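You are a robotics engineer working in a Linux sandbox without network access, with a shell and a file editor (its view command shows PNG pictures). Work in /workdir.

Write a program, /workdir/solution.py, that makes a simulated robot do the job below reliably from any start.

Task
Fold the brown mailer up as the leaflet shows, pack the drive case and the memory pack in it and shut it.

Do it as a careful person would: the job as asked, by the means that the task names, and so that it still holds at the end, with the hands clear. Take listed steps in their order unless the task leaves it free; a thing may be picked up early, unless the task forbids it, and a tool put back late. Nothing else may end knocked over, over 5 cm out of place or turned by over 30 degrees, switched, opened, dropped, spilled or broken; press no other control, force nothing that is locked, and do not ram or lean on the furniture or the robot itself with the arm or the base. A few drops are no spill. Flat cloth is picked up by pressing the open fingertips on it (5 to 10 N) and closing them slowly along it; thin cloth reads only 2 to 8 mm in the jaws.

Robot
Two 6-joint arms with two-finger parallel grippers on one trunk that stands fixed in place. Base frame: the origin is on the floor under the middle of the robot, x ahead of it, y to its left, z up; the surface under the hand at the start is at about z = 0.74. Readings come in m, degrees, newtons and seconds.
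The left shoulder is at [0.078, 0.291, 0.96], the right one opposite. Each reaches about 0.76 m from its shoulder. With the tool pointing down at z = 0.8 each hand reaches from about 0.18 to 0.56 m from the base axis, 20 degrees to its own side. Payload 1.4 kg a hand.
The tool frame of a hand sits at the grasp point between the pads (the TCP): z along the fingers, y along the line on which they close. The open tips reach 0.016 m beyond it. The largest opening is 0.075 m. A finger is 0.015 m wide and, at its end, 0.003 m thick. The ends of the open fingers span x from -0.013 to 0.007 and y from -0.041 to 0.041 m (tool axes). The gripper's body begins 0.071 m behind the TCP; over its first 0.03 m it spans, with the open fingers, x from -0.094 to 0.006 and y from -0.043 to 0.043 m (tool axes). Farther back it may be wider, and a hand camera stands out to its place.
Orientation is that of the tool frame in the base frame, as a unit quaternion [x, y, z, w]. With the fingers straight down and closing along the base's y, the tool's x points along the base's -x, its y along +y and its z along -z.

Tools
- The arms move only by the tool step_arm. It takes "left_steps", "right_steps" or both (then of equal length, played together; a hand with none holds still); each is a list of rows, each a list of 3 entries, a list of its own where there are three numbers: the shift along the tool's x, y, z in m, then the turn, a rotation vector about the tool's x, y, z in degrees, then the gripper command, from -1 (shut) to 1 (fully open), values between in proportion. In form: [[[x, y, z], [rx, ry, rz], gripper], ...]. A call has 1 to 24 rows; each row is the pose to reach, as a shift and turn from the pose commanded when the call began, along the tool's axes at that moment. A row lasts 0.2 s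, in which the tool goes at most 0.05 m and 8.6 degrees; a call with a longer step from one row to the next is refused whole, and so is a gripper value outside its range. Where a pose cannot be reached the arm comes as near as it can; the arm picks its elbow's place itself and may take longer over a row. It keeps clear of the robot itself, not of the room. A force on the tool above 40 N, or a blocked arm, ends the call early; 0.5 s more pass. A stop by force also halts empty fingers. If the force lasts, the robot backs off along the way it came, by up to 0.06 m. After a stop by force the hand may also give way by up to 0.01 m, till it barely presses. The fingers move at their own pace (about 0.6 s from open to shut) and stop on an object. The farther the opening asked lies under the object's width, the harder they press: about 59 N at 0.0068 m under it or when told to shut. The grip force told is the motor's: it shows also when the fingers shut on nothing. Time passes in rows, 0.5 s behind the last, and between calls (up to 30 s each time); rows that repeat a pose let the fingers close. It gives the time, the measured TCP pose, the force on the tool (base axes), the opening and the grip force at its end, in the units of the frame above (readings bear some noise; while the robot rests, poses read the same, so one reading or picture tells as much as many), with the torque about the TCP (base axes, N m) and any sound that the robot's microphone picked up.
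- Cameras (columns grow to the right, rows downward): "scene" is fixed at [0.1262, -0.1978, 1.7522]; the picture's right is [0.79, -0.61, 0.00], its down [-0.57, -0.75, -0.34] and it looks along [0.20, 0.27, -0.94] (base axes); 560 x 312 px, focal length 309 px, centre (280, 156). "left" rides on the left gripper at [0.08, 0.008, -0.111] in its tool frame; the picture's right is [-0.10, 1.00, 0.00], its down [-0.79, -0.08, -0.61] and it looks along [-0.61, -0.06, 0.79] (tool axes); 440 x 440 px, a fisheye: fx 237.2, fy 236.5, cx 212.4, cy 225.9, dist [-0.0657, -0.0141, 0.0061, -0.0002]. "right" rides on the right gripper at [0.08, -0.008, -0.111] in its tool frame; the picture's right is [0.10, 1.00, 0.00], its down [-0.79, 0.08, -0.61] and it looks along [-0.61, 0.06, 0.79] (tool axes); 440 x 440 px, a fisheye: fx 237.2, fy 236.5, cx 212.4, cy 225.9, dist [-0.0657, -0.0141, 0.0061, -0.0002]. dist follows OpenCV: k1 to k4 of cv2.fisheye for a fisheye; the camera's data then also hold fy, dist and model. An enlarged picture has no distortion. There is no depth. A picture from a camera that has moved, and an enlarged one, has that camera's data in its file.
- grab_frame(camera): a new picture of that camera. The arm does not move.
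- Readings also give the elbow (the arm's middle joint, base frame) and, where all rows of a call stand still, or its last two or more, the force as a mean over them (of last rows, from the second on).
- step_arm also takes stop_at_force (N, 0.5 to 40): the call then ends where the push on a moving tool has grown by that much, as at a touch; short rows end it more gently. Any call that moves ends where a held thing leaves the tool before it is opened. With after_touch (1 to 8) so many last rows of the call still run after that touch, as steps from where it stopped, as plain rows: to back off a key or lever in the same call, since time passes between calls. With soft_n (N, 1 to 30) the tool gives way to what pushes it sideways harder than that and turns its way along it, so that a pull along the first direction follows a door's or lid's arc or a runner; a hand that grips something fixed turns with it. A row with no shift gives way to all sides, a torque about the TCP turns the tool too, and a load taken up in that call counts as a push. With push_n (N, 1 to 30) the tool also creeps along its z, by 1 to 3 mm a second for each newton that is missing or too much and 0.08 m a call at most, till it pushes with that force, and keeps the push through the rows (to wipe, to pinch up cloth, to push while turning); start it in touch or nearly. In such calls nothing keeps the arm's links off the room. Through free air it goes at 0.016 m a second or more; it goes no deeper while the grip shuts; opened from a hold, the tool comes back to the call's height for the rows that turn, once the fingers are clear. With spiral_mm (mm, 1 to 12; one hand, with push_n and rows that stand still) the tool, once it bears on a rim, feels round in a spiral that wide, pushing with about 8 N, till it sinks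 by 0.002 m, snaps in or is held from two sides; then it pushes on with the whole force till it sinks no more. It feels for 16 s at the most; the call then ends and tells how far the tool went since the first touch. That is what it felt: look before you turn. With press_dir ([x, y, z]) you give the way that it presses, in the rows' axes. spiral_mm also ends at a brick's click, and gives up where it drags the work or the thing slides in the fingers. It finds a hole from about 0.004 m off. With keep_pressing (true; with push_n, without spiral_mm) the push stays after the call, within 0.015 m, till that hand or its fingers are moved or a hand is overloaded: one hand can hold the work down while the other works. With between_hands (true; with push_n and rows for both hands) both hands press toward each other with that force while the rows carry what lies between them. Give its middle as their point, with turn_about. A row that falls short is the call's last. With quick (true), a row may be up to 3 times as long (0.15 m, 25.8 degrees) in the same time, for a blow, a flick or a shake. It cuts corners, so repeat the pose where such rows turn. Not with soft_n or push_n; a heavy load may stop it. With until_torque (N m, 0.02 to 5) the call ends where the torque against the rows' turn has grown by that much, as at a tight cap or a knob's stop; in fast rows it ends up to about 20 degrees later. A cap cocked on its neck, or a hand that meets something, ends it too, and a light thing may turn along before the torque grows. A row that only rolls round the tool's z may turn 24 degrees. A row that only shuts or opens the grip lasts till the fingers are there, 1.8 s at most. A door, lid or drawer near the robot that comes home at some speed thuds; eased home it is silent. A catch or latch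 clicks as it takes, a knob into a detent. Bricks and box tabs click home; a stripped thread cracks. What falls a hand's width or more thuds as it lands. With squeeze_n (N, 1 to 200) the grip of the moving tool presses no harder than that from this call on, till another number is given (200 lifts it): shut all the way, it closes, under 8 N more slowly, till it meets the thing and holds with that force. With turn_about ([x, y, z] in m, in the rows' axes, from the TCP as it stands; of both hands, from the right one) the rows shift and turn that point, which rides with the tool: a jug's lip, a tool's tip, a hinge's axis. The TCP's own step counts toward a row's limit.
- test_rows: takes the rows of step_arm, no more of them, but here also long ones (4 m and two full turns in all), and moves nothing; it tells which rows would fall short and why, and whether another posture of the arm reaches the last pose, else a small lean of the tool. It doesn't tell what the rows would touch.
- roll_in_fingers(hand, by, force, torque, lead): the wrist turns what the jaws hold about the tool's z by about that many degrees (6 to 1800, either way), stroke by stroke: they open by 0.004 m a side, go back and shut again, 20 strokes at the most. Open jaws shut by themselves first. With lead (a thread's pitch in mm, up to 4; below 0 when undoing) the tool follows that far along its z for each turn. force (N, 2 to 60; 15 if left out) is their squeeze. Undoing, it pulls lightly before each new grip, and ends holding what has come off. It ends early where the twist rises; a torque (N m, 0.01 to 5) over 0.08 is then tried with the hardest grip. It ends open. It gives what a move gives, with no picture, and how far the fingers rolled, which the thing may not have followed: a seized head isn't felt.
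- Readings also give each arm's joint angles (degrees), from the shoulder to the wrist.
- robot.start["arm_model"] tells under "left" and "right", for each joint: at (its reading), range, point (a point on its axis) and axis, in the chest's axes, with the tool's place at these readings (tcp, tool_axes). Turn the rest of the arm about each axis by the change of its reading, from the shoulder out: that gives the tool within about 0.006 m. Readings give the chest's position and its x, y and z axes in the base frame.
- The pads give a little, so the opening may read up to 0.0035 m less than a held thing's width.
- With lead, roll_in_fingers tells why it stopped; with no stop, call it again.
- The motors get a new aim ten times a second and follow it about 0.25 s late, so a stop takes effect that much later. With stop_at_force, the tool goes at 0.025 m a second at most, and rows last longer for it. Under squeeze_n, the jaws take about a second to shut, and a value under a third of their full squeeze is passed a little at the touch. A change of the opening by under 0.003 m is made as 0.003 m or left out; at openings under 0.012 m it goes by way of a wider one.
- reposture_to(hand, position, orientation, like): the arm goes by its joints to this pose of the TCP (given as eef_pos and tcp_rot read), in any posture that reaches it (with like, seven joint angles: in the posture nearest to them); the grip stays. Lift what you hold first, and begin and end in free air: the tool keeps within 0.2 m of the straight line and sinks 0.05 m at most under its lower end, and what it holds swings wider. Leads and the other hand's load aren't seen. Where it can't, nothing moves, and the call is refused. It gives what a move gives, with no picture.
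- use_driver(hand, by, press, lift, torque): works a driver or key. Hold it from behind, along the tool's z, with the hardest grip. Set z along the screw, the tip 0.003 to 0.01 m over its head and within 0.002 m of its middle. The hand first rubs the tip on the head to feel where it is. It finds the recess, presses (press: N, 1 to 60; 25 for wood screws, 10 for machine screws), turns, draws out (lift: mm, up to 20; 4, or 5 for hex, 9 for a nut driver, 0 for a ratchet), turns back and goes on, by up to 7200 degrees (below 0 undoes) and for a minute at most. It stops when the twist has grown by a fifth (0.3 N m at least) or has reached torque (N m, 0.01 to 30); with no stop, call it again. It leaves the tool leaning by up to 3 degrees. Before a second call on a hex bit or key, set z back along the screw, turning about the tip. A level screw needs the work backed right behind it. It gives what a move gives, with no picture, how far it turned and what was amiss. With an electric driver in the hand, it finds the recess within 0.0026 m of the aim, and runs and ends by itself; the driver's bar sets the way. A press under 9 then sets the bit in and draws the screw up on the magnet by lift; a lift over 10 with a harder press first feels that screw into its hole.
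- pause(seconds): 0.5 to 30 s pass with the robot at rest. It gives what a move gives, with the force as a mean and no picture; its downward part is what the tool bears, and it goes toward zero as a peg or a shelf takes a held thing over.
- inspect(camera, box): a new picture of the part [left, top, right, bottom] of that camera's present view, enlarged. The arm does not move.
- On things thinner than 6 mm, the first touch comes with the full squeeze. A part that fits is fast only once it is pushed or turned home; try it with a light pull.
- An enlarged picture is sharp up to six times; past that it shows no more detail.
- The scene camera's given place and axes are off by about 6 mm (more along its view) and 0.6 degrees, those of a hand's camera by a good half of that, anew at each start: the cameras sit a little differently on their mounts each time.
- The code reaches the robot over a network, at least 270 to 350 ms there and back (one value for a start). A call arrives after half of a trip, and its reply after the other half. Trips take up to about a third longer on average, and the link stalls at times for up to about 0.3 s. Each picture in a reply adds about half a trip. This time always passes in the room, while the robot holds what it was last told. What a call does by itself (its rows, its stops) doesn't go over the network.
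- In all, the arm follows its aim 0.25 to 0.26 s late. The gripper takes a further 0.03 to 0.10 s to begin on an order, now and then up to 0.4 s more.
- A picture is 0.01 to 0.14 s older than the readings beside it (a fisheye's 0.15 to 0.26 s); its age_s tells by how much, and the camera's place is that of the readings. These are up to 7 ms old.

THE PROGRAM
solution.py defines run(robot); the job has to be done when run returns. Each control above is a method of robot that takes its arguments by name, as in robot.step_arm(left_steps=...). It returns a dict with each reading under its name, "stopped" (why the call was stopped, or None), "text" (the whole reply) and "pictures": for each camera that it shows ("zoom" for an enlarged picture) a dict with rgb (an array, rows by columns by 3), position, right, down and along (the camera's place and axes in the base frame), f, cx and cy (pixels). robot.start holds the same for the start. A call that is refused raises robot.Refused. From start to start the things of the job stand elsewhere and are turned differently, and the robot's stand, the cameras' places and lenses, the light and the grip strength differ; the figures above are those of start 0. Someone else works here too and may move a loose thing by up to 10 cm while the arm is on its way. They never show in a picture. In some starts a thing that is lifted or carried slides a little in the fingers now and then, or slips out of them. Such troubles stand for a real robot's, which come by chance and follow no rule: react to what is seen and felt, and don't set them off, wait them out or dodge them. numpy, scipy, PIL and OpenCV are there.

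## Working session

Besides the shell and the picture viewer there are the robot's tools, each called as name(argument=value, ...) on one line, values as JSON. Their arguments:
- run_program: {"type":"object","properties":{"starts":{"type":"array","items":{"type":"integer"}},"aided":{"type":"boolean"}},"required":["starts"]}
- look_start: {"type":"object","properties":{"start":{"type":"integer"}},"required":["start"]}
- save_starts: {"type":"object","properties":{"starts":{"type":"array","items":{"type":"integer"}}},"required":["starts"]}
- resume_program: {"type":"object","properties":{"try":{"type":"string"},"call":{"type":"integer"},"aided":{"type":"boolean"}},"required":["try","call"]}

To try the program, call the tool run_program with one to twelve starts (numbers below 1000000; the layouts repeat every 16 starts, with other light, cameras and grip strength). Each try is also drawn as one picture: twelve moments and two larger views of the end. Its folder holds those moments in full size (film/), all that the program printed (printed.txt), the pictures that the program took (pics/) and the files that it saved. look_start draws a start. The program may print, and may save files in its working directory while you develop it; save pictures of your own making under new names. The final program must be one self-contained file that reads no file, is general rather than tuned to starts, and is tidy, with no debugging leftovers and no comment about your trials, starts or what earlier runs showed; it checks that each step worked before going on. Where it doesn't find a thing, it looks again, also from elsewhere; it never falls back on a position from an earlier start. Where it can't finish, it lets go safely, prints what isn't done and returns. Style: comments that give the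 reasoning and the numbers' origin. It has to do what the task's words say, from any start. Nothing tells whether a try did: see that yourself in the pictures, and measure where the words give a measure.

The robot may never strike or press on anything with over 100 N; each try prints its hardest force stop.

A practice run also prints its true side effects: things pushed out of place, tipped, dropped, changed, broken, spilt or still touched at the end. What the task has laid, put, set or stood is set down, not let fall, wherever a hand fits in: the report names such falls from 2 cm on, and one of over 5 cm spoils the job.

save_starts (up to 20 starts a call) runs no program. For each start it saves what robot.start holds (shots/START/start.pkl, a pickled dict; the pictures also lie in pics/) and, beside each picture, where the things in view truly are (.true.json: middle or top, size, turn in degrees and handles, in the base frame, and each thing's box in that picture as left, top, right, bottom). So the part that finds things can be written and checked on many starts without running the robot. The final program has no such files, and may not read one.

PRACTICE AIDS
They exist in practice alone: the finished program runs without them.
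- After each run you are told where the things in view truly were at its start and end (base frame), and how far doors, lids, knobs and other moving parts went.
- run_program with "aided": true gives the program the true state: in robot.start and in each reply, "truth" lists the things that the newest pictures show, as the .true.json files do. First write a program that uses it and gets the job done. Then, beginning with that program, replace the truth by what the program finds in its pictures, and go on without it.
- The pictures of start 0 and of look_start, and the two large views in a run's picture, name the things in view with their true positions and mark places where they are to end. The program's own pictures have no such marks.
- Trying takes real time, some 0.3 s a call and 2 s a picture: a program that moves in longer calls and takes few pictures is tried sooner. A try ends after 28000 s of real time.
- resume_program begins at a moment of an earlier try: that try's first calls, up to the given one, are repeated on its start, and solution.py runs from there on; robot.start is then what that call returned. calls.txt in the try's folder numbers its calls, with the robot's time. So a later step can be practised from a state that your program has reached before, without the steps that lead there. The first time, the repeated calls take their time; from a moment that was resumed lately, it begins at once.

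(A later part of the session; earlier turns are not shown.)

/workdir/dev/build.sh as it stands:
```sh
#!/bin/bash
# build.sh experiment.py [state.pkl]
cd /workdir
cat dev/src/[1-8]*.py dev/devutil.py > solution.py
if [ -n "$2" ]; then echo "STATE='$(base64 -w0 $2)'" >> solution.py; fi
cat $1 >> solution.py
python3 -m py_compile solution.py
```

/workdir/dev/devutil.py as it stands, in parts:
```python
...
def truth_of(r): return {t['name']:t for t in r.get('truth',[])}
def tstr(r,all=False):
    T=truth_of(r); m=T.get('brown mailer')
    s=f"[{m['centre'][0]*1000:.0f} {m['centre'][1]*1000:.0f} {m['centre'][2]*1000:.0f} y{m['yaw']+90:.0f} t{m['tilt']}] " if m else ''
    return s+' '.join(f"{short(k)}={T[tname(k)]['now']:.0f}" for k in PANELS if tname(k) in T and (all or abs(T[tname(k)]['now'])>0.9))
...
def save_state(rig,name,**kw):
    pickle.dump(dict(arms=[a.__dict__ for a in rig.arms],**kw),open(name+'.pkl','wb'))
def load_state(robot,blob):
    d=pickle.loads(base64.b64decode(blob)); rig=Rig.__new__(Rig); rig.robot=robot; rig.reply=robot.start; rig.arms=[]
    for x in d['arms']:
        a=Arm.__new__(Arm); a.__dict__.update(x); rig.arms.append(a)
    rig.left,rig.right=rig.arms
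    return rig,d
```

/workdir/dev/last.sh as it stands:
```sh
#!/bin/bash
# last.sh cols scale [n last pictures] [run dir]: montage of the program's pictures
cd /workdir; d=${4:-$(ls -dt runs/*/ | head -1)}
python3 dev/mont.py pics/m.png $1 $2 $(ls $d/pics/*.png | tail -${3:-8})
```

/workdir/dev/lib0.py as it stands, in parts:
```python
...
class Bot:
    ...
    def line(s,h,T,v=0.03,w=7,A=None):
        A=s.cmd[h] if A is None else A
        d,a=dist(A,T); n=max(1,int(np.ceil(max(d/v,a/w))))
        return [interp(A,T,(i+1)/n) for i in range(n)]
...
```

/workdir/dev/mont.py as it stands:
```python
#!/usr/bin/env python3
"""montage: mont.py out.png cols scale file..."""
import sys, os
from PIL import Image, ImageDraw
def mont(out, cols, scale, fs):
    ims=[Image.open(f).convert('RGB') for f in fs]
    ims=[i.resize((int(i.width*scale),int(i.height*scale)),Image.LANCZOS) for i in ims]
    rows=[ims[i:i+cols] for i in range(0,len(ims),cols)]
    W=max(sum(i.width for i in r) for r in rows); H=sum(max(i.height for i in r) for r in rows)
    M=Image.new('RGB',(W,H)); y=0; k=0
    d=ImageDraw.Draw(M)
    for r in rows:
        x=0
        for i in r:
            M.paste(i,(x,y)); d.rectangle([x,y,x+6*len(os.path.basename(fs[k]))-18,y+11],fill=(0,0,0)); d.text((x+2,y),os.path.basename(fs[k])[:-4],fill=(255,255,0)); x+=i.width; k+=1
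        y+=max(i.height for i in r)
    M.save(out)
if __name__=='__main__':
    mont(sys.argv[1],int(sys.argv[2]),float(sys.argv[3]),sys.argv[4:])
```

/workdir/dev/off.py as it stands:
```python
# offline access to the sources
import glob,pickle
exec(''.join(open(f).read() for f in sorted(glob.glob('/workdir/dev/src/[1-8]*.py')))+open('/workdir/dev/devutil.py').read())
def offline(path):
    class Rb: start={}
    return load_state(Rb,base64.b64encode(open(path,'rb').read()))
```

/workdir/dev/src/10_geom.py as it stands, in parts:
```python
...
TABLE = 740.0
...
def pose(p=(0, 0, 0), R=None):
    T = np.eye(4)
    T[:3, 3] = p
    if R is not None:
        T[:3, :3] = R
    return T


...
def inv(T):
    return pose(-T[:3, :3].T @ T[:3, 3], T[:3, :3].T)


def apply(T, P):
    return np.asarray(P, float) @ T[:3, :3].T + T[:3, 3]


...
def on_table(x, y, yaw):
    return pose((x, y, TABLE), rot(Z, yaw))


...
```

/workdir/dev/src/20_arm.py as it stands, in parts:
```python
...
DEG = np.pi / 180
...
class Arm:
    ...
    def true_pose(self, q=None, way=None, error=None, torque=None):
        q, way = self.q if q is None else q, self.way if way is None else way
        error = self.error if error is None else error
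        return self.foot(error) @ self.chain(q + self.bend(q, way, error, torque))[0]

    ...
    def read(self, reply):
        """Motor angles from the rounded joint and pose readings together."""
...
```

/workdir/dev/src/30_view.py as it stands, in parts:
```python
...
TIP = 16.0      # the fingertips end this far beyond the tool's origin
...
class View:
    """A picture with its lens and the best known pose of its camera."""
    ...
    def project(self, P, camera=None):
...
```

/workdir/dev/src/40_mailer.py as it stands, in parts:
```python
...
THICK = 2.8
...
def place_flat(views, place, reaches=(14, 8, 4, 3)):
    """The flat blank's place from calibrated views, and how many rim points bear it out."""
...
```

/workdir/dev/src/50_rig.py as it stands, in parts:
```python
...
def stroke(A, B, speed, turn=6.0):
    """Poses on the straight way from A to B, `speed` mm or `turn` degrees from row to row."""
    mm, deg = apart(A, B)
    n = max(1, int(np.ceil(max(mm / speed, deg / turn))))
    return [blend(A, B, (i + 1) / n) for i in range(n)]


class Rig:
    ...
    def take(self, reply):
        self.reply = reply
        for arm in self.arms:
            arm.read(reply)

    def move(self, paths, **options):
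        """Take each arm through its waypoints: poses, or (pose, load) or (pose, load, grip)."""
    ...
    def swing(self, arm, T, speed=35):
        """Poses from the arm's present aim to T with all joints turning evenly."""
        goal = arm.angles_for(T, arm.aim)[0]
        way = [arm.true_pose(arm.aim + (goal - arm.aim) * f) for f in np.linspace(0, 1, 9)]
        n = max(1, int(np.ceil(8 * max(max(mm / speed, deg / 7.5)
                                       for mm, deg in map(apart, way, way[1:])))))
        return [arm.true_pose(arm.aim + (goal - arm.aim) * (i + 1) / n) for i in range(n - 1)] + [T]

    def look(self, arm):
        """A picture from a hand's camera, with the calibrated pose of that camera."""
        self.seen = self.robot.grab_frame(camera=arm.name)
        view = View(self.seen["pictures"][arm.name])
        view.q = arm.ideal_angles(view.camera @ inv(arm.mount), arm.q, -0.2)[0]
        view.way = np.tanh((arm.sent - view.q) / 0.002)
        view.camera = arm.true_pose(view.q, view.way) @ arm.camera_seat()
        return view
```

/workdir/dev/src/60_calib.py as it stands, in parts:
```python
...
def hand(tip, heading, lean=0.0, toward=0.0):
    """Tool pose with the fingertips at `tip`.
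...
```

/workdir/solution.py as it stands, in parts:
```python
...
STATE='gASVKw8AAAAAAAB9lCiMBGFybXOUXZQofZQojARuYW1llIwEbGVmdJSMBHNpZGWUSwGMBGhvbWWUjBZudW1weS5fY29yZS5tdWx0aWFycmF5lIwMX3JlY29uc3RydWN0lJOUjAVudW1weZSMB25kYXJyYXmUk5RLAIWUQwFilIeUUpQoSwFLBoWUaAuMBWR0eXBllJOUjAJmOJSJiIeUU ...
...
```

resume_program(try="006_start3", call=27, aided=true)

```text
start 3: the program ran to its end; ended at 142 s after 52 calls; force stops 0; side effects: mailer is still touched; mailer back is still touched; picture: runs/010_start3/film.png
truly, at the start (base frame, m): brown mailer middle [0.383, -0.011, 0.741], turned -83.0 degrees; drive case middle [0.408, 0.301, 0.748], turned -161.0 degrees; brown mailer inside top [0.387, -0.011, 0.743], turned -83.0 degrees; memory pack middle [0.384, -0.375, 0.748], turned -52.0 degrees; brown mailer right inner wall middle [0.408, -0.201, 0.741], turned to 0.0 degrees (shut 90.0, open 0.0); brown mailer right wall top middle [0.404, -0.168, 0.741], turned to 0.0 degrees (shut 90.0, open 0.0); brown mailer right front ear middle [0.316, -0.135, 0.741], turned to -0.0 degrees (shut 90.0, open 0.0); brown mailer right outer wall middle [0.4, -0.134, 0.741], turned to -0.0 degrees (shut 90.0, open 0.0); brown mailer left front ear middle [0.286, 0.091, 0.741], turned to -0.0 degrees (shut 90.0, open 0.0); brown mailer right back ear middle [0.481, -0.113, 0.741], turned to 0.0 degrees (shut 90.0, open 0.0); brown mailer left outer wall middle [0.367, 0.112, 0.741], turned to -0.0 degrees (shut 90.0, open 0.0); brown mailer left wall top middle [0.363, 0.145, 0.741], turned to 0.0 degrees (shut 90.0, open 0.0); brown mailer left inner wall middle [0.358, 0.178, 0.741], turned to 0.0 degrees (shut 90.0, open 0.0); brown mailer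 front wall middle [0.3, -0.022, 0.741], turned to 0.0 degrees (shut 90.0, open 0.0); brown mailer back wall middle [0.467, 0.0, 0.741], turned to -0.0 degrees (shut 90.0, open 0.0); brown mailer left back ear middle [0.451, 0.112, 0.741], turned to 0.0 degrees (shut 90.0, open 0.0)
truly, at the end (base frame, m): brown mailer middle [0.383, -0.011, 0.741], turned -83.0 degrees; drive case middle [0.408, 0.301, 0.748], turned -161.0 degrees; brown mailer inside top [0.387, -0.01, 0.743], turned -83.0 degrees; memory pack middle [0.384, -0.375, 0.748], turned -52.0 degrees; brown mailer back wall middle [0.467, 0.0, 0.741], turned to -0.0 degrees (shut 90.0, open 0.0); brown mailer right back ear middle [0.481, -0.113, 0.742], turned to 0.0 degrees (shut 90.0, open 0.0); brown mailer right inner wall middle [0.408, -0.2, 0.741], turned to 0.0 degrees (shut 90.0, open 0.0); brown mailer lid middle [0.549, 0.011, 0.742], turned to 0.0 degrees (shut 90.0, open 0.0); brown mailer right wall top middle [0.404, -0.167, 0.742], turned to -0.0 degrees (shut 90.0, open 0.0); brown mailer left back ear middle [0.451, 0.113, 0.742], turned to 0.0 degrees (shut 90.0, open 0.0); brown mailer right outer wall middle [0.4, -0.134, 0.741], turned to 0.0 degrees (shut 90.0, open 0.0); brown mailer left lid wing middle [0.536, 0.114, 0.742], turned to 0.0 degrees (shut 90.0, open 0.0); brown mailer left outer wall middle [0.367, 0.112, 0.741], turned to 0.0 degrees (shut 90.0, open 0.0); brown mailer right lid wing middle [0.563, -0.093, 0.742], turned to 0.0 degrees (shut 90.0, open 0.0); brown mailer front wall middle [0.3, -0.022, 0.742], turned to -0.0 degrees (shut 90.0, open 0.0); brown mailer left wall top middle [0.363, 0.146, 0.742], turned to -0.0 degrees (shut 90.0, open 0.0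)
truly, parts that move: brown mailer right inner wall turns from 90 (shut) to 0 (open) degrees: 0 at the start, 0 to 0 on the way, 0 at the end; brown mailer right wall top turns from 90 (shut) to 0 (open) degrees: 0 at the start, 0 to 0 on the way, -0 at the end; brown mailer right front ear turns from 90 (shut) to 0 (open) degrees: -0 at the start, -0 to -0 on the way, -0 at the end; brown mailer right outer wall turns from 90 (shut) to 0 (open) degrees: -0 at the start, -0 to -0 on the way, 0 at the end; brown mailer left front ear turns from 90 (shut) to 0 (open) degrees: -0 at the start, -0 to -0 on the way, 0 at the end; brown mailer right back ear turns from 90 (shut) to 0 (open) degrees: 0 at the start, 0 to 4.8 on the way, 0 at the end; brown mailer left outer wall turns from 90 (shut) to 0 (open) degrees: -0 at the start, -0 to -0 on the way, 0 at the end; brown mailer left wall top turns from 90 (shut) to 0 (open) degrees: 0 at the start, 0 to 0 on the way, -0 at the end
hold [71.7  8.8  1.5] [ 0.6  0.1 15.7]
y10 (0, 2.5, 16.0) down [373.8  -8.6   7.7] 166 [  77.  -148.3   -1.3] [383 -11 741 y7 t0] 
  push [  76.7 -137.4   -0.8] [-2.2 -5.9  0.9] [383 -11 741 y7 t0] 
   1 [  76.7 -137.3    1.6] [ 1.2 -3.9 -0.9] [383 -11 741 y7 t0] beR=2
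   4 [  76.7 -137.3    1.4] [ 1.3 -3.9 -1.5] [383 -11 741 y7 t0] beR=2
   10 [  76.7 -137.2    2.3] [ 1.1 -3.5 -0.8] [383 -11 741 y7 t0] beR=3
  off [383 -11 741 y7 t0] beR=1
pad6 (0, -38, 16.0) down [373.8  -9.8   7.6] 165 [  77.7 -148.5   -1.7] [383 -11 741 y7 t0] beR=1
  push [  75.2 -137.3   -1.5] [-1.7 -3.7  1.1] [383 -11 741 y7 t0] beR=1
   1 [  75.4 -137.2   -0.9] [ 1.9 -2.9 -1.5] [383 -11 741 y7 t0] beR=1
   4 [  75.4 -137.3   -0.9] [ 1.3 -3.  -1.8] [383 -11 741 y7 t0] beR=1
   10 [  75.4 -137.3    2.5] [ 0.4 -2.6 -1.8] [383 -11 741 y7 t0] beR=5
  off [383 -11 741 y7 t0] 
y30one (0, -38, 16.0) down [374.1  -9.3   8. ] 254 [  76.6 -150.1   -0.7] [383 -11 741 y7 t0] 
  push [  76.5 -137.9   -0.5] [-1.7 -4.4  1.9] [383 -11 741 y7 t0] 
   1 [  76.1 -138.1    0.1] [-1.2 -4.  -1.5] [383 -11 741 y7 t0] 
   4 [  76.3 -137.8   -0.2] [ 1.7 -3.3 -0.4] [383 -11 741 y7 t0] 
   10 [  75.8 -138.     0.5] [ 0.8 -3.3 -0.9] [383 -11 741 y7 t0] 
  off [383 -11 741 y7 t0] beR=1
y50one (0, -38, 16.0) down [373.3  -9.4   7.7] 266 [  76.5 -149.9   -0.2] [383 -11 741 y7 t0] beR=1
  push [  76.7 -137.4    0.3] [ 1.3 -4.8  2.4] [383 -11 741 y7 t0] 
   1 [  75.5 -137.4    1. ] [ 4.  -5.8 -1.1] [383 -11 741 y7 t0] 
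   4 [  75.  -137.4    1. ] [ 2.  -5.1 -1.1] [383 -11 741 y7 t0] 
   10 [  74.7 -137.     1.7] [ 3.5 -4.  -0.4] [383 -11 741 y7 t0] 
  off [383 -11 741 y7 t0] 
slant45 (-5, 0, 16.0) down [372.7  -9.4   7.9] 296 [  77.5 -150.1    5.9] [383 -11 741 y7 t0] 
  push [  76.6 -132.9    6.1] [ 0.4 -3.3  3.6] [383 -11 741 y7 t0] 
   1 [  76.7 -132.8    6.8] [ 0.8 -3.4  1.6] [383 -11 741 y7 t0] 
   4 [  76.7 -133.     6.9] [ 2.6 -2.8  1.5] [383 -11 741 y7 t0] 
   10 [  76.5 -133.     7.1] [ 2.6 -1.8  0.5] [383 -11 741 y7 t0] 
  off [383 -11 741 y7 t0]
```

```bash
cd /workdir; cat > dev/e7.py <<'E'
def run(robot):
    rig,d=load_state(robot,STATE); L,R=rig.arms; place=d['place']; M=on_table(*place); yaw=place[2]
    def H(p,heading,lean=0,toward=0,pt=(0,0,TIP)):
        T=hand(p,heading,lean,toward); return M@T@pose(np.array([0,0,TIP])-pt)
    def rel(a,pt=(0,0,TIP)): return apply(inv(M),apply(a.true_pose(),pt))
    L.grip=1;R.grip=-1
    TL=H((75,30,THICK),-90,30,-90,(6,0,TIP))
    rig.move({L:rig.swing(L,pose(40*Z)@TL)})
    rig.move({L:stroke(L.goal,TL,8)+[(TL,-12*Z)]*2})
    print('hold',rel(L),L.force)
    name,grip,heading,lean,pt,F=('y10',-1,0,10,(0,2.5,TIP),4)
    R.grip=grip
    T=H((78,-152,0),heading,lean,90,pt)
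    rig.move({R:rig.swing(R,pose(30*Z)@T)})
    v=rig.look(R); place,n=place_flat([v],place); M=on_table(*place); u=M[:3,1]
    T=H((78,-149,0),heading,lean,90,pt)
    rig.move({R:stroke(R.goal,T,8)+[(T,-1.5*Z)]*2})
    print(name,pt,'down',place,n,rel(R,pt),tstr(rig.seen))
    T=H((78,-140,0),heading,lean,90,pt)
    rig.move({R:[(t,-1.5*Z) for t in stroke(R.goal,T,2)]+[(T,-1.5*Z+u*f) for f in np.linspace(1,F,4)]}); print('  push',rel(R,pt),R.force,tstr(rig.reply))
    for a in (5,10,15,20,30,40):
        r=50; c,s=np.cos(a*DEG),np.sin(a*DEG)
        T=H((78,-90-r*c,r*s),heading,lean,90,pt)
        rig.move({R:[(t,F*u+1.0*Z) for t in stroke(R.goal,T,1.5)]}); print('  ',a,rel(R,pt),R.force,tstr(rig.reply))
    rig.look(R)
    def tipat(a,r=30):
        c,s=np.cos(a*DEG),np.sin(a*DEG)
        return H((78,-90-r*c-3*s,r*s-3*c+1.4),heading,lean,90,(0,0,TIP))
    last=40
    for top in (60,90,110,130,150,170):
        path=[]
        for a in np.arange(last,top+1,5): path+=stroke(path[-1] if path else R.goal,tipat(a),4)
        rig.move({R:path+[path[-1]]}); print('fold',top,rel(R),R.force,tstr(rig.reply))
        last=max(25,top-75)
        for b in np.arange(top-15,last-1,-15):
            rig.move({R:[tipat(a) for a in (b+10,b+5,b)]}); print('   back',b,rel(R),R.force,tstr(rig.reply))
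        last=b
    rig.look(R)
    rig.move({R:stroke(R.goal,pose(-30*u+30*Z)@R.goal,10)}); print('  off',tstr(rig.reply))
    for i in range(3):
        rig.take(robot.pause(seconds=10)); print('  wait',tstr(rig.reply))
    save_state(rig,'s',place=place)
E
dev/build.sh dev/e7.py runs/006_start3/cal.pkl
```

```text
(no output)
```

resume_program(try="006_start3", call=27, aided=true)

```text
start 3: the program ran to its end; ended at 183 s after 50 calls; force stops 0; side effects: mailer is still touched; mailer back is still touched; picture: runs/011_start3/film.png
truly, at the start (base frame, m): brown mailer middle [0.383, -0.011, 0.741], turned -83.0 degrees; drive case middle [0.408, 0.301, 0.748], turned -161.0 degrees; brown mailer inside top [0.387, -0.011, 0.743], turned -83.0 degrees; memory pack middle [0.384, -0.375, 0.748], turned -52.0 degrees; brown mailer right inner wall middle [0.408, -0.201, 0.741], turned to 0.0 degrees (shut 90.0, open 0.0); brown mailer right wall top middle [0.404, -0.168, 0.741], turned to 0.0 degrees (shut 90.0, open 0.0); brown mailer right front ear middle [0.316, -0.135, 0.741], turned to -0.0 degrees (shut 90.0, open 0.0); brown mailer right outer wall middle [0.4, -0.134, 0.741], turned to -0.0 degrees (shut 90.0, open 0.0); brown mailer left front ear middle [0.286, 0.091, 0.741], turned to -0.0 degrees (shut 90.0, open 0.0); brown mailer right back ear middle [0.481, -0.113, 0.741], turned to 0.0 degrees (shut 90.0, open 0.0); brown mailer left outer wall middle [0.367, 0.112, 0.741], turned to -0.0 degrees (shut 90.0, open 0.0); brown mailer left wall top middle [0.363, 0.145, 0.741], turned to 0.0 degrees (shut 90.0, open 0.0); brown mailer left inner wall middle [0.358, 0.178, 0.741], turned to 0.0 degrees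 (shut 90.0, open 0.0); brown mailer front wall middle [0.3, -0.022, 0.741], turned to 0.0 degrees (shut 90.0, open 0.0); brown mailer back wall middle [0.467, 0.0, 0.741], turned to -0.0 degrees (shut 90.0, open 0.0); brown mailer left back ear middle [0.451, 0.112, 0.741], turned to 0.0 degrees (shut 90.0, open 0.0)
truly, at the end (base frame, m): brown mailer middle [0.383, -0.011, 0.741], turned -83.0 degrees; drive case middle [0.408, 0.301, 0.748], turned -161.0 degrees; brown mailer inside top [0.387, -0.011, 0.743], turned -83.0 degrees; memory pack middle [0.384, -0.375, 0.748], turned -52.0 degrees; brown mailer back wall middle [0.467, 0.0, 0.741], turned to -0.0 degrees (shut 90.0, open 0.0); brown mailer right back ear middle [0.481, -0.113, 0.742], turned to 0.0 degrees (shut 90.0, open 0.0); brown mailer left back ear middle [0.451, 0.112, 0.742], turned to 0.0 degrees (shut 90.0, open 0.0); brown mailer lid middle [0.549, 0.011, 0.741], turned to 0.0 degrees (shut 90.0, open 0.0); brown mailer right outer wall middle [0.4, -0.134, 0.742], turned to -0.0 degrees (shut 90.0, open 0.0); brown mailer right wall top middle [0.404, -0.168, 0.741], turned to 0.0 degrees (shut 90.0, open 0.0); brown mailer left outer wall middle [0.367, 0.112, 0.741], turned to 0.0 degrees (shut 90.0, open 0.0); brown mailer left lid wing middle [0.536, 0.114, 0.742], turned to 0.0 degrees (shut 90.0, open 0.0); brown mailer right lid wing middle [0.563, -0.093, 0.742], turned to 0.0 degrees (shut 90.0, open 0.0); brown mailer right inner wall middle [0.408, -0.201, 0.741], turned to 0.0 degrees (shut 90.0, open 0.0); brown mailer left wall top middle [0.363, 0.145, 0.742], turned to -0.0 degrees (shut 90.0, open 0.0); brown mailer front wall middle [0.3, -0.022, 0.742], turned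 to -0.0 degrees (shut 90.0, open 0.0)
truly, parts that move: brown mailer right inner wall turns from 90 (shut) to 0 (open) degrees: 0 at the start, 0 to 0 on the way, 0 at the end; brown mailer right wall top turns from 90 (shut) to 0 (open) degrees: 0 at the start, 0 to 0 on the way, 0 at the end; brown mailer right front ear turns from 90 (shut) to 0 (open) degrees: -0 at the start, -0 to -0 on the way, -0 at the end; brown mailer right outer wall turns from 90 (shut) to 0 (open) degrees: -0 at the start, -0 to -0 on the way, -0 at the end; brown mailer left front ear turns from 90 (shut) to 0 (open) degrees: -0 at the start, -0 to -0 on the way, 0 at the end; brown mailer right back ear turns from 90 (shut) to 0 (open) degrees: 0 at the start, 0 to 6.7 on the way, 0 at the end; brown mailer left outer wall turns from 90 (shut) to 0 (open) degrees: -0 at the start, -0 to -0 on the way, 0 at the end; brown mailer left wall top turns from 90 (shut) to 0 (open) degrees: 0 at the start, 0 to 0 on the way, -0 at the end
  19.3] [ 0.5 -0.2 -1.2] [383 -11 741 y7 t0] 
   30 [  76.9 -111.4   26.8] [-0.6 -0.1 -2. ] [383 -11 741 y7 t0] 
   40 [  77.6 -106.4   34.9] [-1.2 -0.9 -1.7] [383 -11 741 y7 t0] 
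fold 60 [  76.7 -104.3   26. ] [-0.9  0.2 -1.5] [383 -11 741 y7 t0] 
   back 45 [  77.  -110.7   19.2] [1.  1.  0.4] [383 -11 741 y7 t0] 
   back 30 [  77.1 -114.5   14.7] [-1.1 -0.4  1.5] [383 -11 741 y7 t0] 
fold 90 [ 76.3 -89.7  31.9] [-2.9 -1.4  0.4] [383 -11 741 y7 t0] 
   back 75 [ 75.4 -98.9  26.6] [ 3.2  0.8 -0.6] [383 -11 741 y7 t0] 
   back 60 [  76.9 -105.    25.2] [ 2.9  0.7 -0.5] [383 -11 741 y7 t0] 
   back 45 [  75.3 -111.6   17.7] [1.  0.7 0.2] [383 -11 741 y7 t0] 
   back 30 [  77.4 -115.4   14.6] [ 0.1 -0.5  1.1] [383 -11 741 y7 t0] 
fold 110 [ 77.4 -81.   32.3] [-3.4 -0.9 -0.2] [383 -11 741 y7 t0] 
   back 95 [ 75.  -88.4  27.5] [ 1.8  1.3 -0.3] [383 -11 741 y7 t0] 
   back 80 [ 74.8 -95.6  26.6] [1.1 0.4 0.6] [383 -11 741 y7 t0] 
   back 65 [  75.5 -102.8   24.2] [ 5.3  1.5 -0.9] [383 -11 741 y7 t0] 
   back 50 [  75.  -110.3   18.7] [2.4 1.2 0.5] [383 -11 741 y7 t0] 
   back 35 [  73.6 -115.1   12.7] [1.2 1.4 0.2] [383 -11 741 y7 t0] 
fold 130 [ 78.2 -71.5  28.4] [-2.4 -1.4  0.3] [383 -11 741 y7 t0] 
   back 115 [ 74.  -79.8  24.9] [2.9 1.2 0. ] [383 -11 741 y7 t0] 
   back 100 [ 73.2 -86.2  27. ] [-0.8 -0.5 -1. ] [383 -11 741 y7 t0] 
   back 85 [ 75.8 -93.5  27.2] [1.3 0.7 0.5] [383 -11 741 y7 t0] 
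   back 70 [  75.7 -101.4   25.9] [ 3.   0.4 -0.4] [383 -11 741 y7 t0] 
   back 55 [  75.4 -107.8   21.2] [2.3 0.4 0.2] [383 -11 741 y7 t0] 
fold 150 [ 76.6 -63.5  21.6] [-2.2 -1.3  0.4] [383 -11 741 y7 t0] 
   back 135 [ 74.2 -70.7  20.8] [ 4.   2.8 -0.9] [383 -11 741 y7 t0] 
   back 120 [ 76.4 -76.9  25.6] [ 3.   1.6 -0.1] [383 -11 741 y7 t0] 
   back 105 [ 75.3 -84.5  28. ] [ 2.7  1.5 -0.3] [383 -11 741 y7 t0] 
   back 90 [ 75.5 -92.2  27.7] [ 4.8  1.1 -0.7] [383 -11 741 y7 t0] 
   back 75 [ 75.2 -99.2  26.2] [ 3.4  2.3 -0.4] [383 -11 741 y7 t0] 
fold 170 [ 80.4 -57.9  14.9] [-0.3 -1.   0.2] [383 -11 741 y7 t0] 
   back 155 [ 75.4 -62.5  14.5] [ 1.5  1.  -0.3] [383 -11 741 y7 t0] 
   back 140 [ 74.7 -68.   18.4] [ 2.1  0.6 -0.5] [383 -11 741 y7 t0] 
   back 125 [ 74.6 -74.1  24.4] [-0.1  0.  -0.5] [383 -11 741 y7 t0] 
   back 110 [ 75.3 -80.2  27.1] [ 3.6  2.2 -1.3] [383 -11 741 y7 t0] 
   back 95 [ 77.2 -89.3  28.7] [2.4 1.5 0.1] [383 -11 741 y7 t0] 
  off [383 -11 741 y7 t0] 
  wait [383 -11 741 y7 t0] 
  wait [383 -11 741 y7 t0] 
  wait [383 -11 741 y7 t0]
```

```bash
cd /workdir; head -12 runs/011_start3/printed.txt; dev/last.sh 3 1 3
```

```text
hold [72.3 28.9  1.7] [ 0.3  0.4 14.4]
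y10 (0, 2.5, 16.0) down [373.2  -8.7   7.7] 168 [  75.9 -147.8   -1.2] [383 -11 741 y7 t0] 
  push [  75.6 -137.4   -0.7] [-2.7 -4.5  2.1] [383 -11 741 y7 t0] 
   5 [  75.7 -137.1    4.4] [-1.1 -3.5 -1.5] [383 -11 741 y7 t0] beR=5
   10 [  75.8 -137.1    5.6] [-0.1 -3.5 -1.2] [383 -11 741 y7 t0] beR=7
   15 [  74.5 -116.6   16.7] [ 0.8  0.2 -0.6] [383 -11 741 y7 t0] 
   20 [  75.5 -116.    19.3] [ 0.5 -0.2 -1.2] [383 -11 741 y7 t0] 
   30 [  76.9 -111.4   26.8] [-0.6 -0.1 -2. ] [383 -11 741 y7 t0] 
   40 [  77.6 -106.4   34.9] [-1.2 -0.9 -1.7] [383 -11 741 y7 t0] 
fold 60 [  76.7 -104.3   26. ] [-0.9  0.2 -1.5] [383 -11 741 y7 t0] 
   back 45 [  77.  -110.7   19.2] [1.  1.  0.4] [383 -11 741 y7 t0] 
   back 30 [  77.1 -114.5   14.7] [-1.1 -0.4  1.5] [383 -11 741 y7 t0] 
```

```bash
cd /workdir; cat > dev/e7.py <<'E'
def run(robot):
    rig,d=load_state(robot,STATE); L,R=rig.arms; place=d['place']; M=on_table(*place); yaw=place[2]
    def H(p,heading,lean=0,toward=0,pt=(0,0,TIP)):
        T=hand(p,heading,lean,toward); return M@T@pose(np.array([0,0,TIP])-pt)
    def rel(a,pt=(0,0,TIP)): return apply(inv(M),apply(a.true_pose(),pt))
    def ang(): return truth_of(rig.reply)['brown mailer right back ear']['now']
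    L.grip=1;R.grip=-1
    TL=H((75,30,THICK),-90,30,-90,(6,0,TIP))
    rig.move({L:rig.swing(L,pose(40*Z)@TL)})
    rig.move({L:stroke(L.goal,TL,8)+[(TL,-15*Z)]*2})
    print('hold',rel(L),L.force)
    for name,grip,heading,lean,pt,F in (('pad6',1,0,5,(0,-38,TIP),8),('y10',-1,0,10,(0,2.5,TIP),9),('pad20',1,0,20,(0,-38,TIP),12)):
        R.grip=grip
        T=H((78,-152,0),heading,lean,90,pt)
        rig.move({R:rig.swing(R,pose(30*Z)@T)})
        v=rig.look(R); place,n=place_flat([v],place); M=on_table(*place); u=M[:3,1]
        T=H((78,-149,0),heading,lean,90,pt)
        rig.move({R:stroke(R.goal,T,8)+[(T,-2.5*Z)]*2})
        T=H((78,-140,0),heading,lean,90,pt)
        rig.move({R:[(t,-2.5*Z) for t in stroke(R.goal,T,3)]+[(T,-2.5*Z+u*f) for f in np.linspace(1,F,5)]}); print(name,'push',rel(R,pt),R.force,tstr(rig.reply))
        path=[]
        for a in np.arange(4,41,4):
            r=50; c,s=np.cos(a*DEG),np.sin(a*DEG)
            path.append((H((78,-90-r*c,r*s),heading,lean,90,pt),F*(u*c-Z*s)+1.5*(u*s+Z*c)))
        rig.move({R:path}); print('  ',a,rel(R,pt),R.force,tstr(rig.reply))
        rig.look(R)
        if ang()>20: break
        rig.move({R:stroke(R.goal,pose(-30*u+10*Z)@R.goal,10)}); print('  off',tstr(rig.reply))
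    else: return
    rig.move({R:stroke(R.goal,pose(-30*u)@R.goal,10)}); print('  off',tstr(rig.reply))
    save_state(rig,'s',place=place)
    for i in range(2):
        rig.take(robot.pause(seconds=10)); print('  wait',ang())
E
dev/build.sh dev/e7.py runs/006_start3/cal.pkl
```

```text
(no output)
```

resume_program(try="006_start3", call=27, aided=true)

```text
start 3: the program ran to its end; ended at 98 s after 11 calls; force stops 0; side effects: mailer is still touched; mailer back is still touched; picture: runs/012_start3/film.png
truly, at the start (base frame, m): brown mailer middle [0.383, -0.011, 0.741], turned -83.0 degrees; drive case middle [0.408, 0.301, 0.748], turned -161.0 degrees; brown mailer inside top [0.387, -0.011, 0.743], turned -83.0 degrees; memory pack middle [0.384, -0.375, 0.748], turned -52.0 degrees; brown mailer right inner wall middle [0.408, -0.201, 0.741], turned to 0.0 degrees (shut 90.0, open 0.0); brown mailer right wall top middle [0.404, -0.168, 0.741], turned to 0.0 degrees (shut 90.0, open 0.0); brown mailer right front ear middle [0.316, -0.135, 0.741], turned to -0.0 degrees (shut 90.0, open 0.0); brown mailer right outer wall middle [0.4, -0.134, 0.741], turned to -0.0 degrees (shut 90.0, open 0.0); brown mailer left front ear middle [0.286, 0.091, 0.741], turned to -0.0 degrees (shut 90.0, open 0.0); brown mailer right back ear middle [0.481, -0.113, 0.741], turned to 0.0 degrees (shut 90.0, open 0.0); brown mailer left outer wall middle [0.367, 0.112, 0.741], turned to -0.0 degrees (shut 90.0, open 0.0); brown mailer left wall top middle [0.363, 0.145, 0.741], turned to 0.0 degrees (shut 90.0, open 0.0); brown mailer left inner wall middle [0.358, 0.178, 0.741], turned to 0.0 degrees (shut 90.0, open 0.0); brown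 mailer front wall middle [0.3, -0.022, 0.741], turned to 0.0 degrees (shut 90.0, open 0.0); brown mailer back wall middle [0.467, 0.0, 0.741], turned to -0.0 degrees (shut 90.0, open 0.0); brown mailer left back ear middle [0.451, 0.112, 0.741], turned to 0.0 degrees (shut 90.0, open 0.0)
truly, at the end (base frame, m): brown mailer middle [0.383, -0.011, 0.741], turned -82.0 degrees; drive case middle [0.408, 0.301, 0.748], turned -161.0 degrees; brown mailer inside top [0.387, -0.011, 0.743], turned -82.0 degrees; memory pack middle [0.384, -0.375, 0.748], turned -52.0 degrees; brown mailer back wall middle [0.467, 0.0, 0.741], turned to -0.0 degrees (shut 90.0, open 0.0); brown mailer right back ear middle [0.481, -0.112, 0.746], turned to 11.1 degrees (shut 90.0, open 0.0); brown mailer left back ear middle [0.451, 0.113, 0.742], turned to 0.0 degrees (shut 90.0, open 0.0); brown mailer right outer wall middle [0.4, -0.134, 0.742], turned to -0.0 degrees (shut 90.0, open 0.0); brown mailer right wall top middle [0.404, -0.168, 0.742], turned to -0.0 degrees (shut 90.0, open 0.0); brown mailer lid middle [0.549, 0.011, 0.742], turned to 0.0 degrees (shut 90.0, open 0.0); brown mailer right lid wing middle [0.563, -0.093, 0.742], turned to 0.0 degrees (shut 90.0, open 0.0); brown mailer right inner wall middle [0.408, -0.201, 0.742], turned to 0.0 degrees (shut 90.0, open 0.0); brown mailer left outer wall middle [0.367, 0.112, 0.741], turned to 0.0 degrees (shut 90.0, open 0.0); brown mailer left lid wing middle [0.536, 0.114, 0.742], turned to 0.0 degrees (shut 90.0, open 0.0); brown mailer left wall top middle [0.363, 0.145, 0.742], turned to -0.0 degrees (shut 90.0, open 0.0); brown mailer front wall middle [0.3, -0.022, 0.742], turned to -0.0 degrees (shut 90.0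, open 0.0)
truly, parts that move: brown mailer right inner wall turns from 90 (shut) to 0 (open) degrees: 0 at the start, 0 to 0 on the way, 0 at the end; brown mailer right wall top turns from 90 (shut) to 0 (open) degrees: 0 at the start, 0 to 0 on the way, -0 at the end; brown mailer right front ear turns from 90 (shut) to 0 (open) degrees: -0 at the start, -0 to -0 on the way, -0 at the end; brown mailer right outer wall turns from 90 (shut) to 0 (open) degrees: -0 at the start, -0 to -0 on the way, -0 at the end; brown mailer left front ear turns from 90 (shut) to 0 (open) degrees: -0 at the start, -0 to -0 on the way, 0 at the end; brown mailer right back ear turns from 90 (shut) to 0 (open) degrees: 0 at the start, 0 to 31.3 on the way, 11.1 at the end; brown mailer left outer wall turns from 90 (shut) to 0 (open) degrees: -0 at the start, -0 to -0 on the way, 0 at the end; brown mailer left wall top turns from 90 (shut) to 0 (open) degrees: 0 at the start, 0 to 0 on the way, -0 at the end
hold [71.8 29.7  0.6] [ 1.7  1.1 17.8]
pad6 push [  75.5 -136.9   -1.6] [-4.8 -9.6  1.5] [383 -11 741 y7 t0] 
   40 [  75.4 -130.2   24.3] [ 0.6 -6.7  3.1] [383 -11 741 y8 t0] beR=31
  off [383 -11 741 y8 t0] beR=11
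  wait 11.1
  wait 11.1
```

```bash
cd /workdir; tail -5 runs/012_start3/calls.txt | cut -c1-150; cat > dev/e8.py <<'E'
def run(robot):
    rig,d=load_state(robot,STATE); L,R=rig.arms; place=d['place']; M=on_table(*place); yaw=place[2]
    def H(p,heading,lean=0,toward=0,pt=(0,0,TIP)):
        T=hand(p,heading,lean,toward); return M@T@pose(np.array([0,0,TIP])-pt)
    def rel(a,pt=(0,0,TIP)): return apply(inv(M),apply(a.true_pose(),pt))
    def ang(): return truth_of(rig.reply)['brown mailer right back ear']['now']
    R.grip=-1
    def tipat(a,r=32,lean=30):
        c,s=np.cos(a*DEG),np.sin(a*DEG)
        return H((78,-90-r*c-3*s,r*s-3*c+1.4),0,lean,90,(0,0,TIP))
    T=H((78,-160,1),0,50,90)
    rig.move({R:stroke(R.goal,pose(20*Z)@T,10)+[T,(T,-Z),(T,-Z)]}); print(rel(R),ang())
    rig.move({R:[(t,-Z) for t in stroke(R.goal,H((78,-122,1),0,50,90),4)]}); print(rel(R),R.force,ang())
    rig.look(R)
    last=10
    for top in (45,60,75,90,105,120,135,150,165,180):
        path=[]
        for a in np.arange(last+5,top+1,5): path+=stroke(path[-1] if path else R.goal,tipat(a),4)
        rig.move({R:path+[path[-1]]}); a1=ang(); f=R.force
        if top==120: rig.take(robot.pause(seconds=5))
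        last=max(10,top-60)
        rig.move({R:[tipat(a) for a in np.arange(top-5,last-1,-5)]}); print('fold',top,a1,f,'->',ang(),R.force)
    rig.look(R)
    save_state(rig,'s',place=place)
    for i in range(2):
        rig.take(robot.pause(seconds=10)); print('  wait',ang())
E
dev/build.sh dev/e8.py runs/012_start3/s.pkl
```

```text
34 74.0 s step_arm
35 74.4 s grab_frame
36 76.2 s step_arm
37 87.1 s pause
38 98.0 s pause
```

resume_program(try="012_start3", call=36, aided=true)

```text
start 3: the program ran to its end; ended at 182 s after 27 calls; force stops 0; side effects: mailer is still touched; mailer back is still touched; mailer right back ear is still touched; picture: runs/013_start3/film.png
truly, at the start (base frame, m): brown mailer middle [0.383, -0.011, 0.741], turned -83.0 degrees; drive case middle [0.408, 0.301, 0.748], turned -161.0 degrees; brown mailer inside top [0.387, -0.011, 0.743], turned -83.0 degrees; memory pack middle [0.384, -0.375, 0.748], turned -52.0 degrees; brown mailer right inner wall middle [0.408, -0.201, 0.741], turned to 0.0 degrees (shut 90.0, open 0.0); brown mailer right wall top middle [0.404, -0.168, 0.741], turned to 0.0 degrees (shut 90.0, open 0.0); brown mailer right front ear middle [0.316, -0.135, 0.741], turned to -0.0 degrees (shut 90.0, open 0.0); brown mailer right outer wall middle [0.4, -0.134, 0.741], turned to -0.0 degrees (shut 90.0, open 0.0); brown mailer left front ear middle [0.286, 0.091, 0.741], turned to -0.0 degrees (shut 90.0, open 0.0); brown mailer right back ear middle [0.481, -0.113, 0.741], turned to 0.0 degrees (shut 90.0, open 0.0); brown mailer left outer wall middle [0.367, 0.112, 0.741], turned to -0.0 degrees (shut 90.0, open 0.0); brown mailer left wall top middle [0.363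, 0.145, 0.741], turned to 0.0 degrees (shut 90.0, open 0.0); brown mailer left inner wall middle [0.358, 0.178, 0.741], turned to 0.0 degrees (shut 90.0, open 0.0); brown mailer front wall middle [0.3, -0.022, 0.741], turned to 0.0 degrees (shut 90.0, open 0.0); brown mailer back wall middle [0.467, 0.0, 0.741], turned to -0.0 degrees (shut 90.0, open 0.0); brown mailer left back ear middle [0.451, 0.112, 0.741], turned to 0.0 degrees (shut 90.0, open 0.0)
truly, at the end (base frame, m): brown mailer middle [0.383, -0.011, 0.741], turned -82.0 degrees; drive case middle [0.408, 0.301, 0.748], turned -161.0 degrees; brown mailer inside top [0.387, -0.011, 0.743], turned -82.0 degrees; memory pack middle [0.384, -0.375, 0.748], turned -52.0 degrees; brown mailer right back ear middle [0.476, -0.078, 0.762], turned to 119.0 degrees (shut 90.0, open 0.0); brown mailer back wall middle [0.467, 0.0, 0.741], turned to -0.0 degrees (shut 90.0, open 0.0); brown mailer left back ear middle [0.451, 0.113, 0.742], turned to 0.0 degrees (shut 90.0, open 0.0); brown mailer right lid wing middle [0.563, -0.093, 0.742], turned to 0.0 degrees (shut 90.0, open 0.0); brown mailer right outer wall middle [0.4, -0.134, 0.742], turned to -0.0 degrees (shut 90.0, open 0.0); brown mailer lid middle [0.549, 0.011, 0.742], turned to 0.0 degrees (shut 90.0, open 0.0); brown mailer left outer wall middle [0.367, 0.112, 0.741], turned to 0.0 degrees (shut 90.0, open 0.0); brown mailer left lid wing middle [0.536, 0.114, 0.742], turned to 0.1 degrees (shut 90.0, open 0.0); brown mailer right wall top middle [0.404, -0.168, 0.742], turned to -0.0 degrees (shut 90.0, open 0.0); brown mailer right inner wall middle [0.408, -0.201, 0.742], turned to 0.0 degrees (shut 90.0, open 0.0); brown mailer left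 wall top middle [0.363, 0.145, 0.742], turned to -0.0 degrees (shut 90.0, open 0.0); brown mailer front wall middle [0.3, -0.022, 0.742], turned to -0.0 degrees (shut 90.0, open 0.0)
truly, parts that move: brown mailer right inner wall turns from 90 (shut) to 0 (open) degrees: 0 at the start, 0 to 0 on the way, 0 at the end; brown mailer right wall top turns from 90 (shut) to 0 (open) degrees: 0 at the start, 0 to 0 on the way, -0 at the end; brown mailer right front ear turns from 90 (shut) to 0 (open) degrees: -0 at the start, -0 to -0 on the way, -0 at the end; brown mailer right outer wall turns from 90 (shut) to 0 (open) degrees: -0 at the start, -0 to -0 on the way, -0 at the end; brown mailer left front ear turns from 90 (shut) to 0 (open) degrees: -0 at the start, -0 to -0 on the way, 0 at the end; brown mailer right back ear turns from 90 (shut) to 0 (open) degrees: 0 at the start, 0 to 167.2 on the way, 119 at the end; brown mailer left outer wall turns from 90 (shut) to 0 (open) degrees: -0 at the start, -0 to -0 on the way, 0 at the end; brown mailer left wall top turns from 90 (shut) to 0 (open) degrees: 0 at the start, 0 to 0 on the way, -0 at the end
[  77.2 -161.8   -0.3] 11.1
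[  80.1 -132.9   -0.5] [ 3.  -3.1  0.7] 12.0
fold 45 36.3 [ 1.3 -2.9 -0.8] -> 18.8 [-1.3 -3.1  0.7]
fold 60 50.7 [-0.2 -1.8  0.7] -> 25.0 [-2.9 -3.2  1.7]
fold 75 61.5 [-1.2 -1.1 -1. ] -> 35.3 [ 0.  -0.2  0.8]
fold 90 76.6 [ 2.4 -1.2 -1.7] -> 42.5 [ 1.  -0.1  0.5]
fold 105 92.6 [-1.7 -2.1 -0.2] -> 53.7 [-0.8 -0.5  0.2]
fold 120 109.1 [-1.2 -1.9  0.8] -> 62.9 [2.2 0.2 0. ]
fold 135 122.5 [-1.8 -0.7  1.2] -> 71.2 [-0.6  0.1  0.3]
fold 150 138.7 [-1.  -1.3  1.3] -> 89.3 [ 3.2  0.3 -1. ]
fold 165 152.2 [-3.  -0.5  1.3] -> 101.3 [ 1.7  0.7 -1.2]
fold 180 167.2 [-1.7 -1.3  1. ] -> 119.1 [ 3.6  0.3 -1. ]
  wait 119.0
  wait 119.0
```

```bash
cd /workdir
cat > dev/edges.py <<'E'
exec(open('/workdir/dev/off.py').read())
import json
ims=[]
for s in range(16):
    st=pickle.load(open(f'/workdir/shots/{s}/start.pkl','rb')); v=View(st['pictures']['scene'])
    xs=np.arange(950,50,-3.); ys=np.arange(600,-600,-3.)
    P=np.stack(np.broadcast_arrays(xs[:,None],ys[None,:],TABLE),-1).reshape(-1,3)
    uv=v.project(P).reshape(len(xs),len(ys),2).astype(np.float32)
    im=cv2.remap(v.rgb,uv[...,0]-.5,uv[...,1]-.5,cv2.INTER_LINEAR)
    for x in (200,300,400): cv2.line(im,(0,int((950-x)/3)),(400,int((950-x)/3)),(255,255,0),1)
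    cv2.line(im,(200,0),(200,300),(255,255,0),1)
    cv2.putText(im,str(s),(5,20),0,.7,(255,0,0),2); ims.append(im)
cv2.imwrite('/workdir/pics/m.png',np.vstack([np.hstack(ims[i:i+4]) for i in range(0,16,4)])[...,::-1])
E
python3 dev/edges.py
```

```text
(no output)
```

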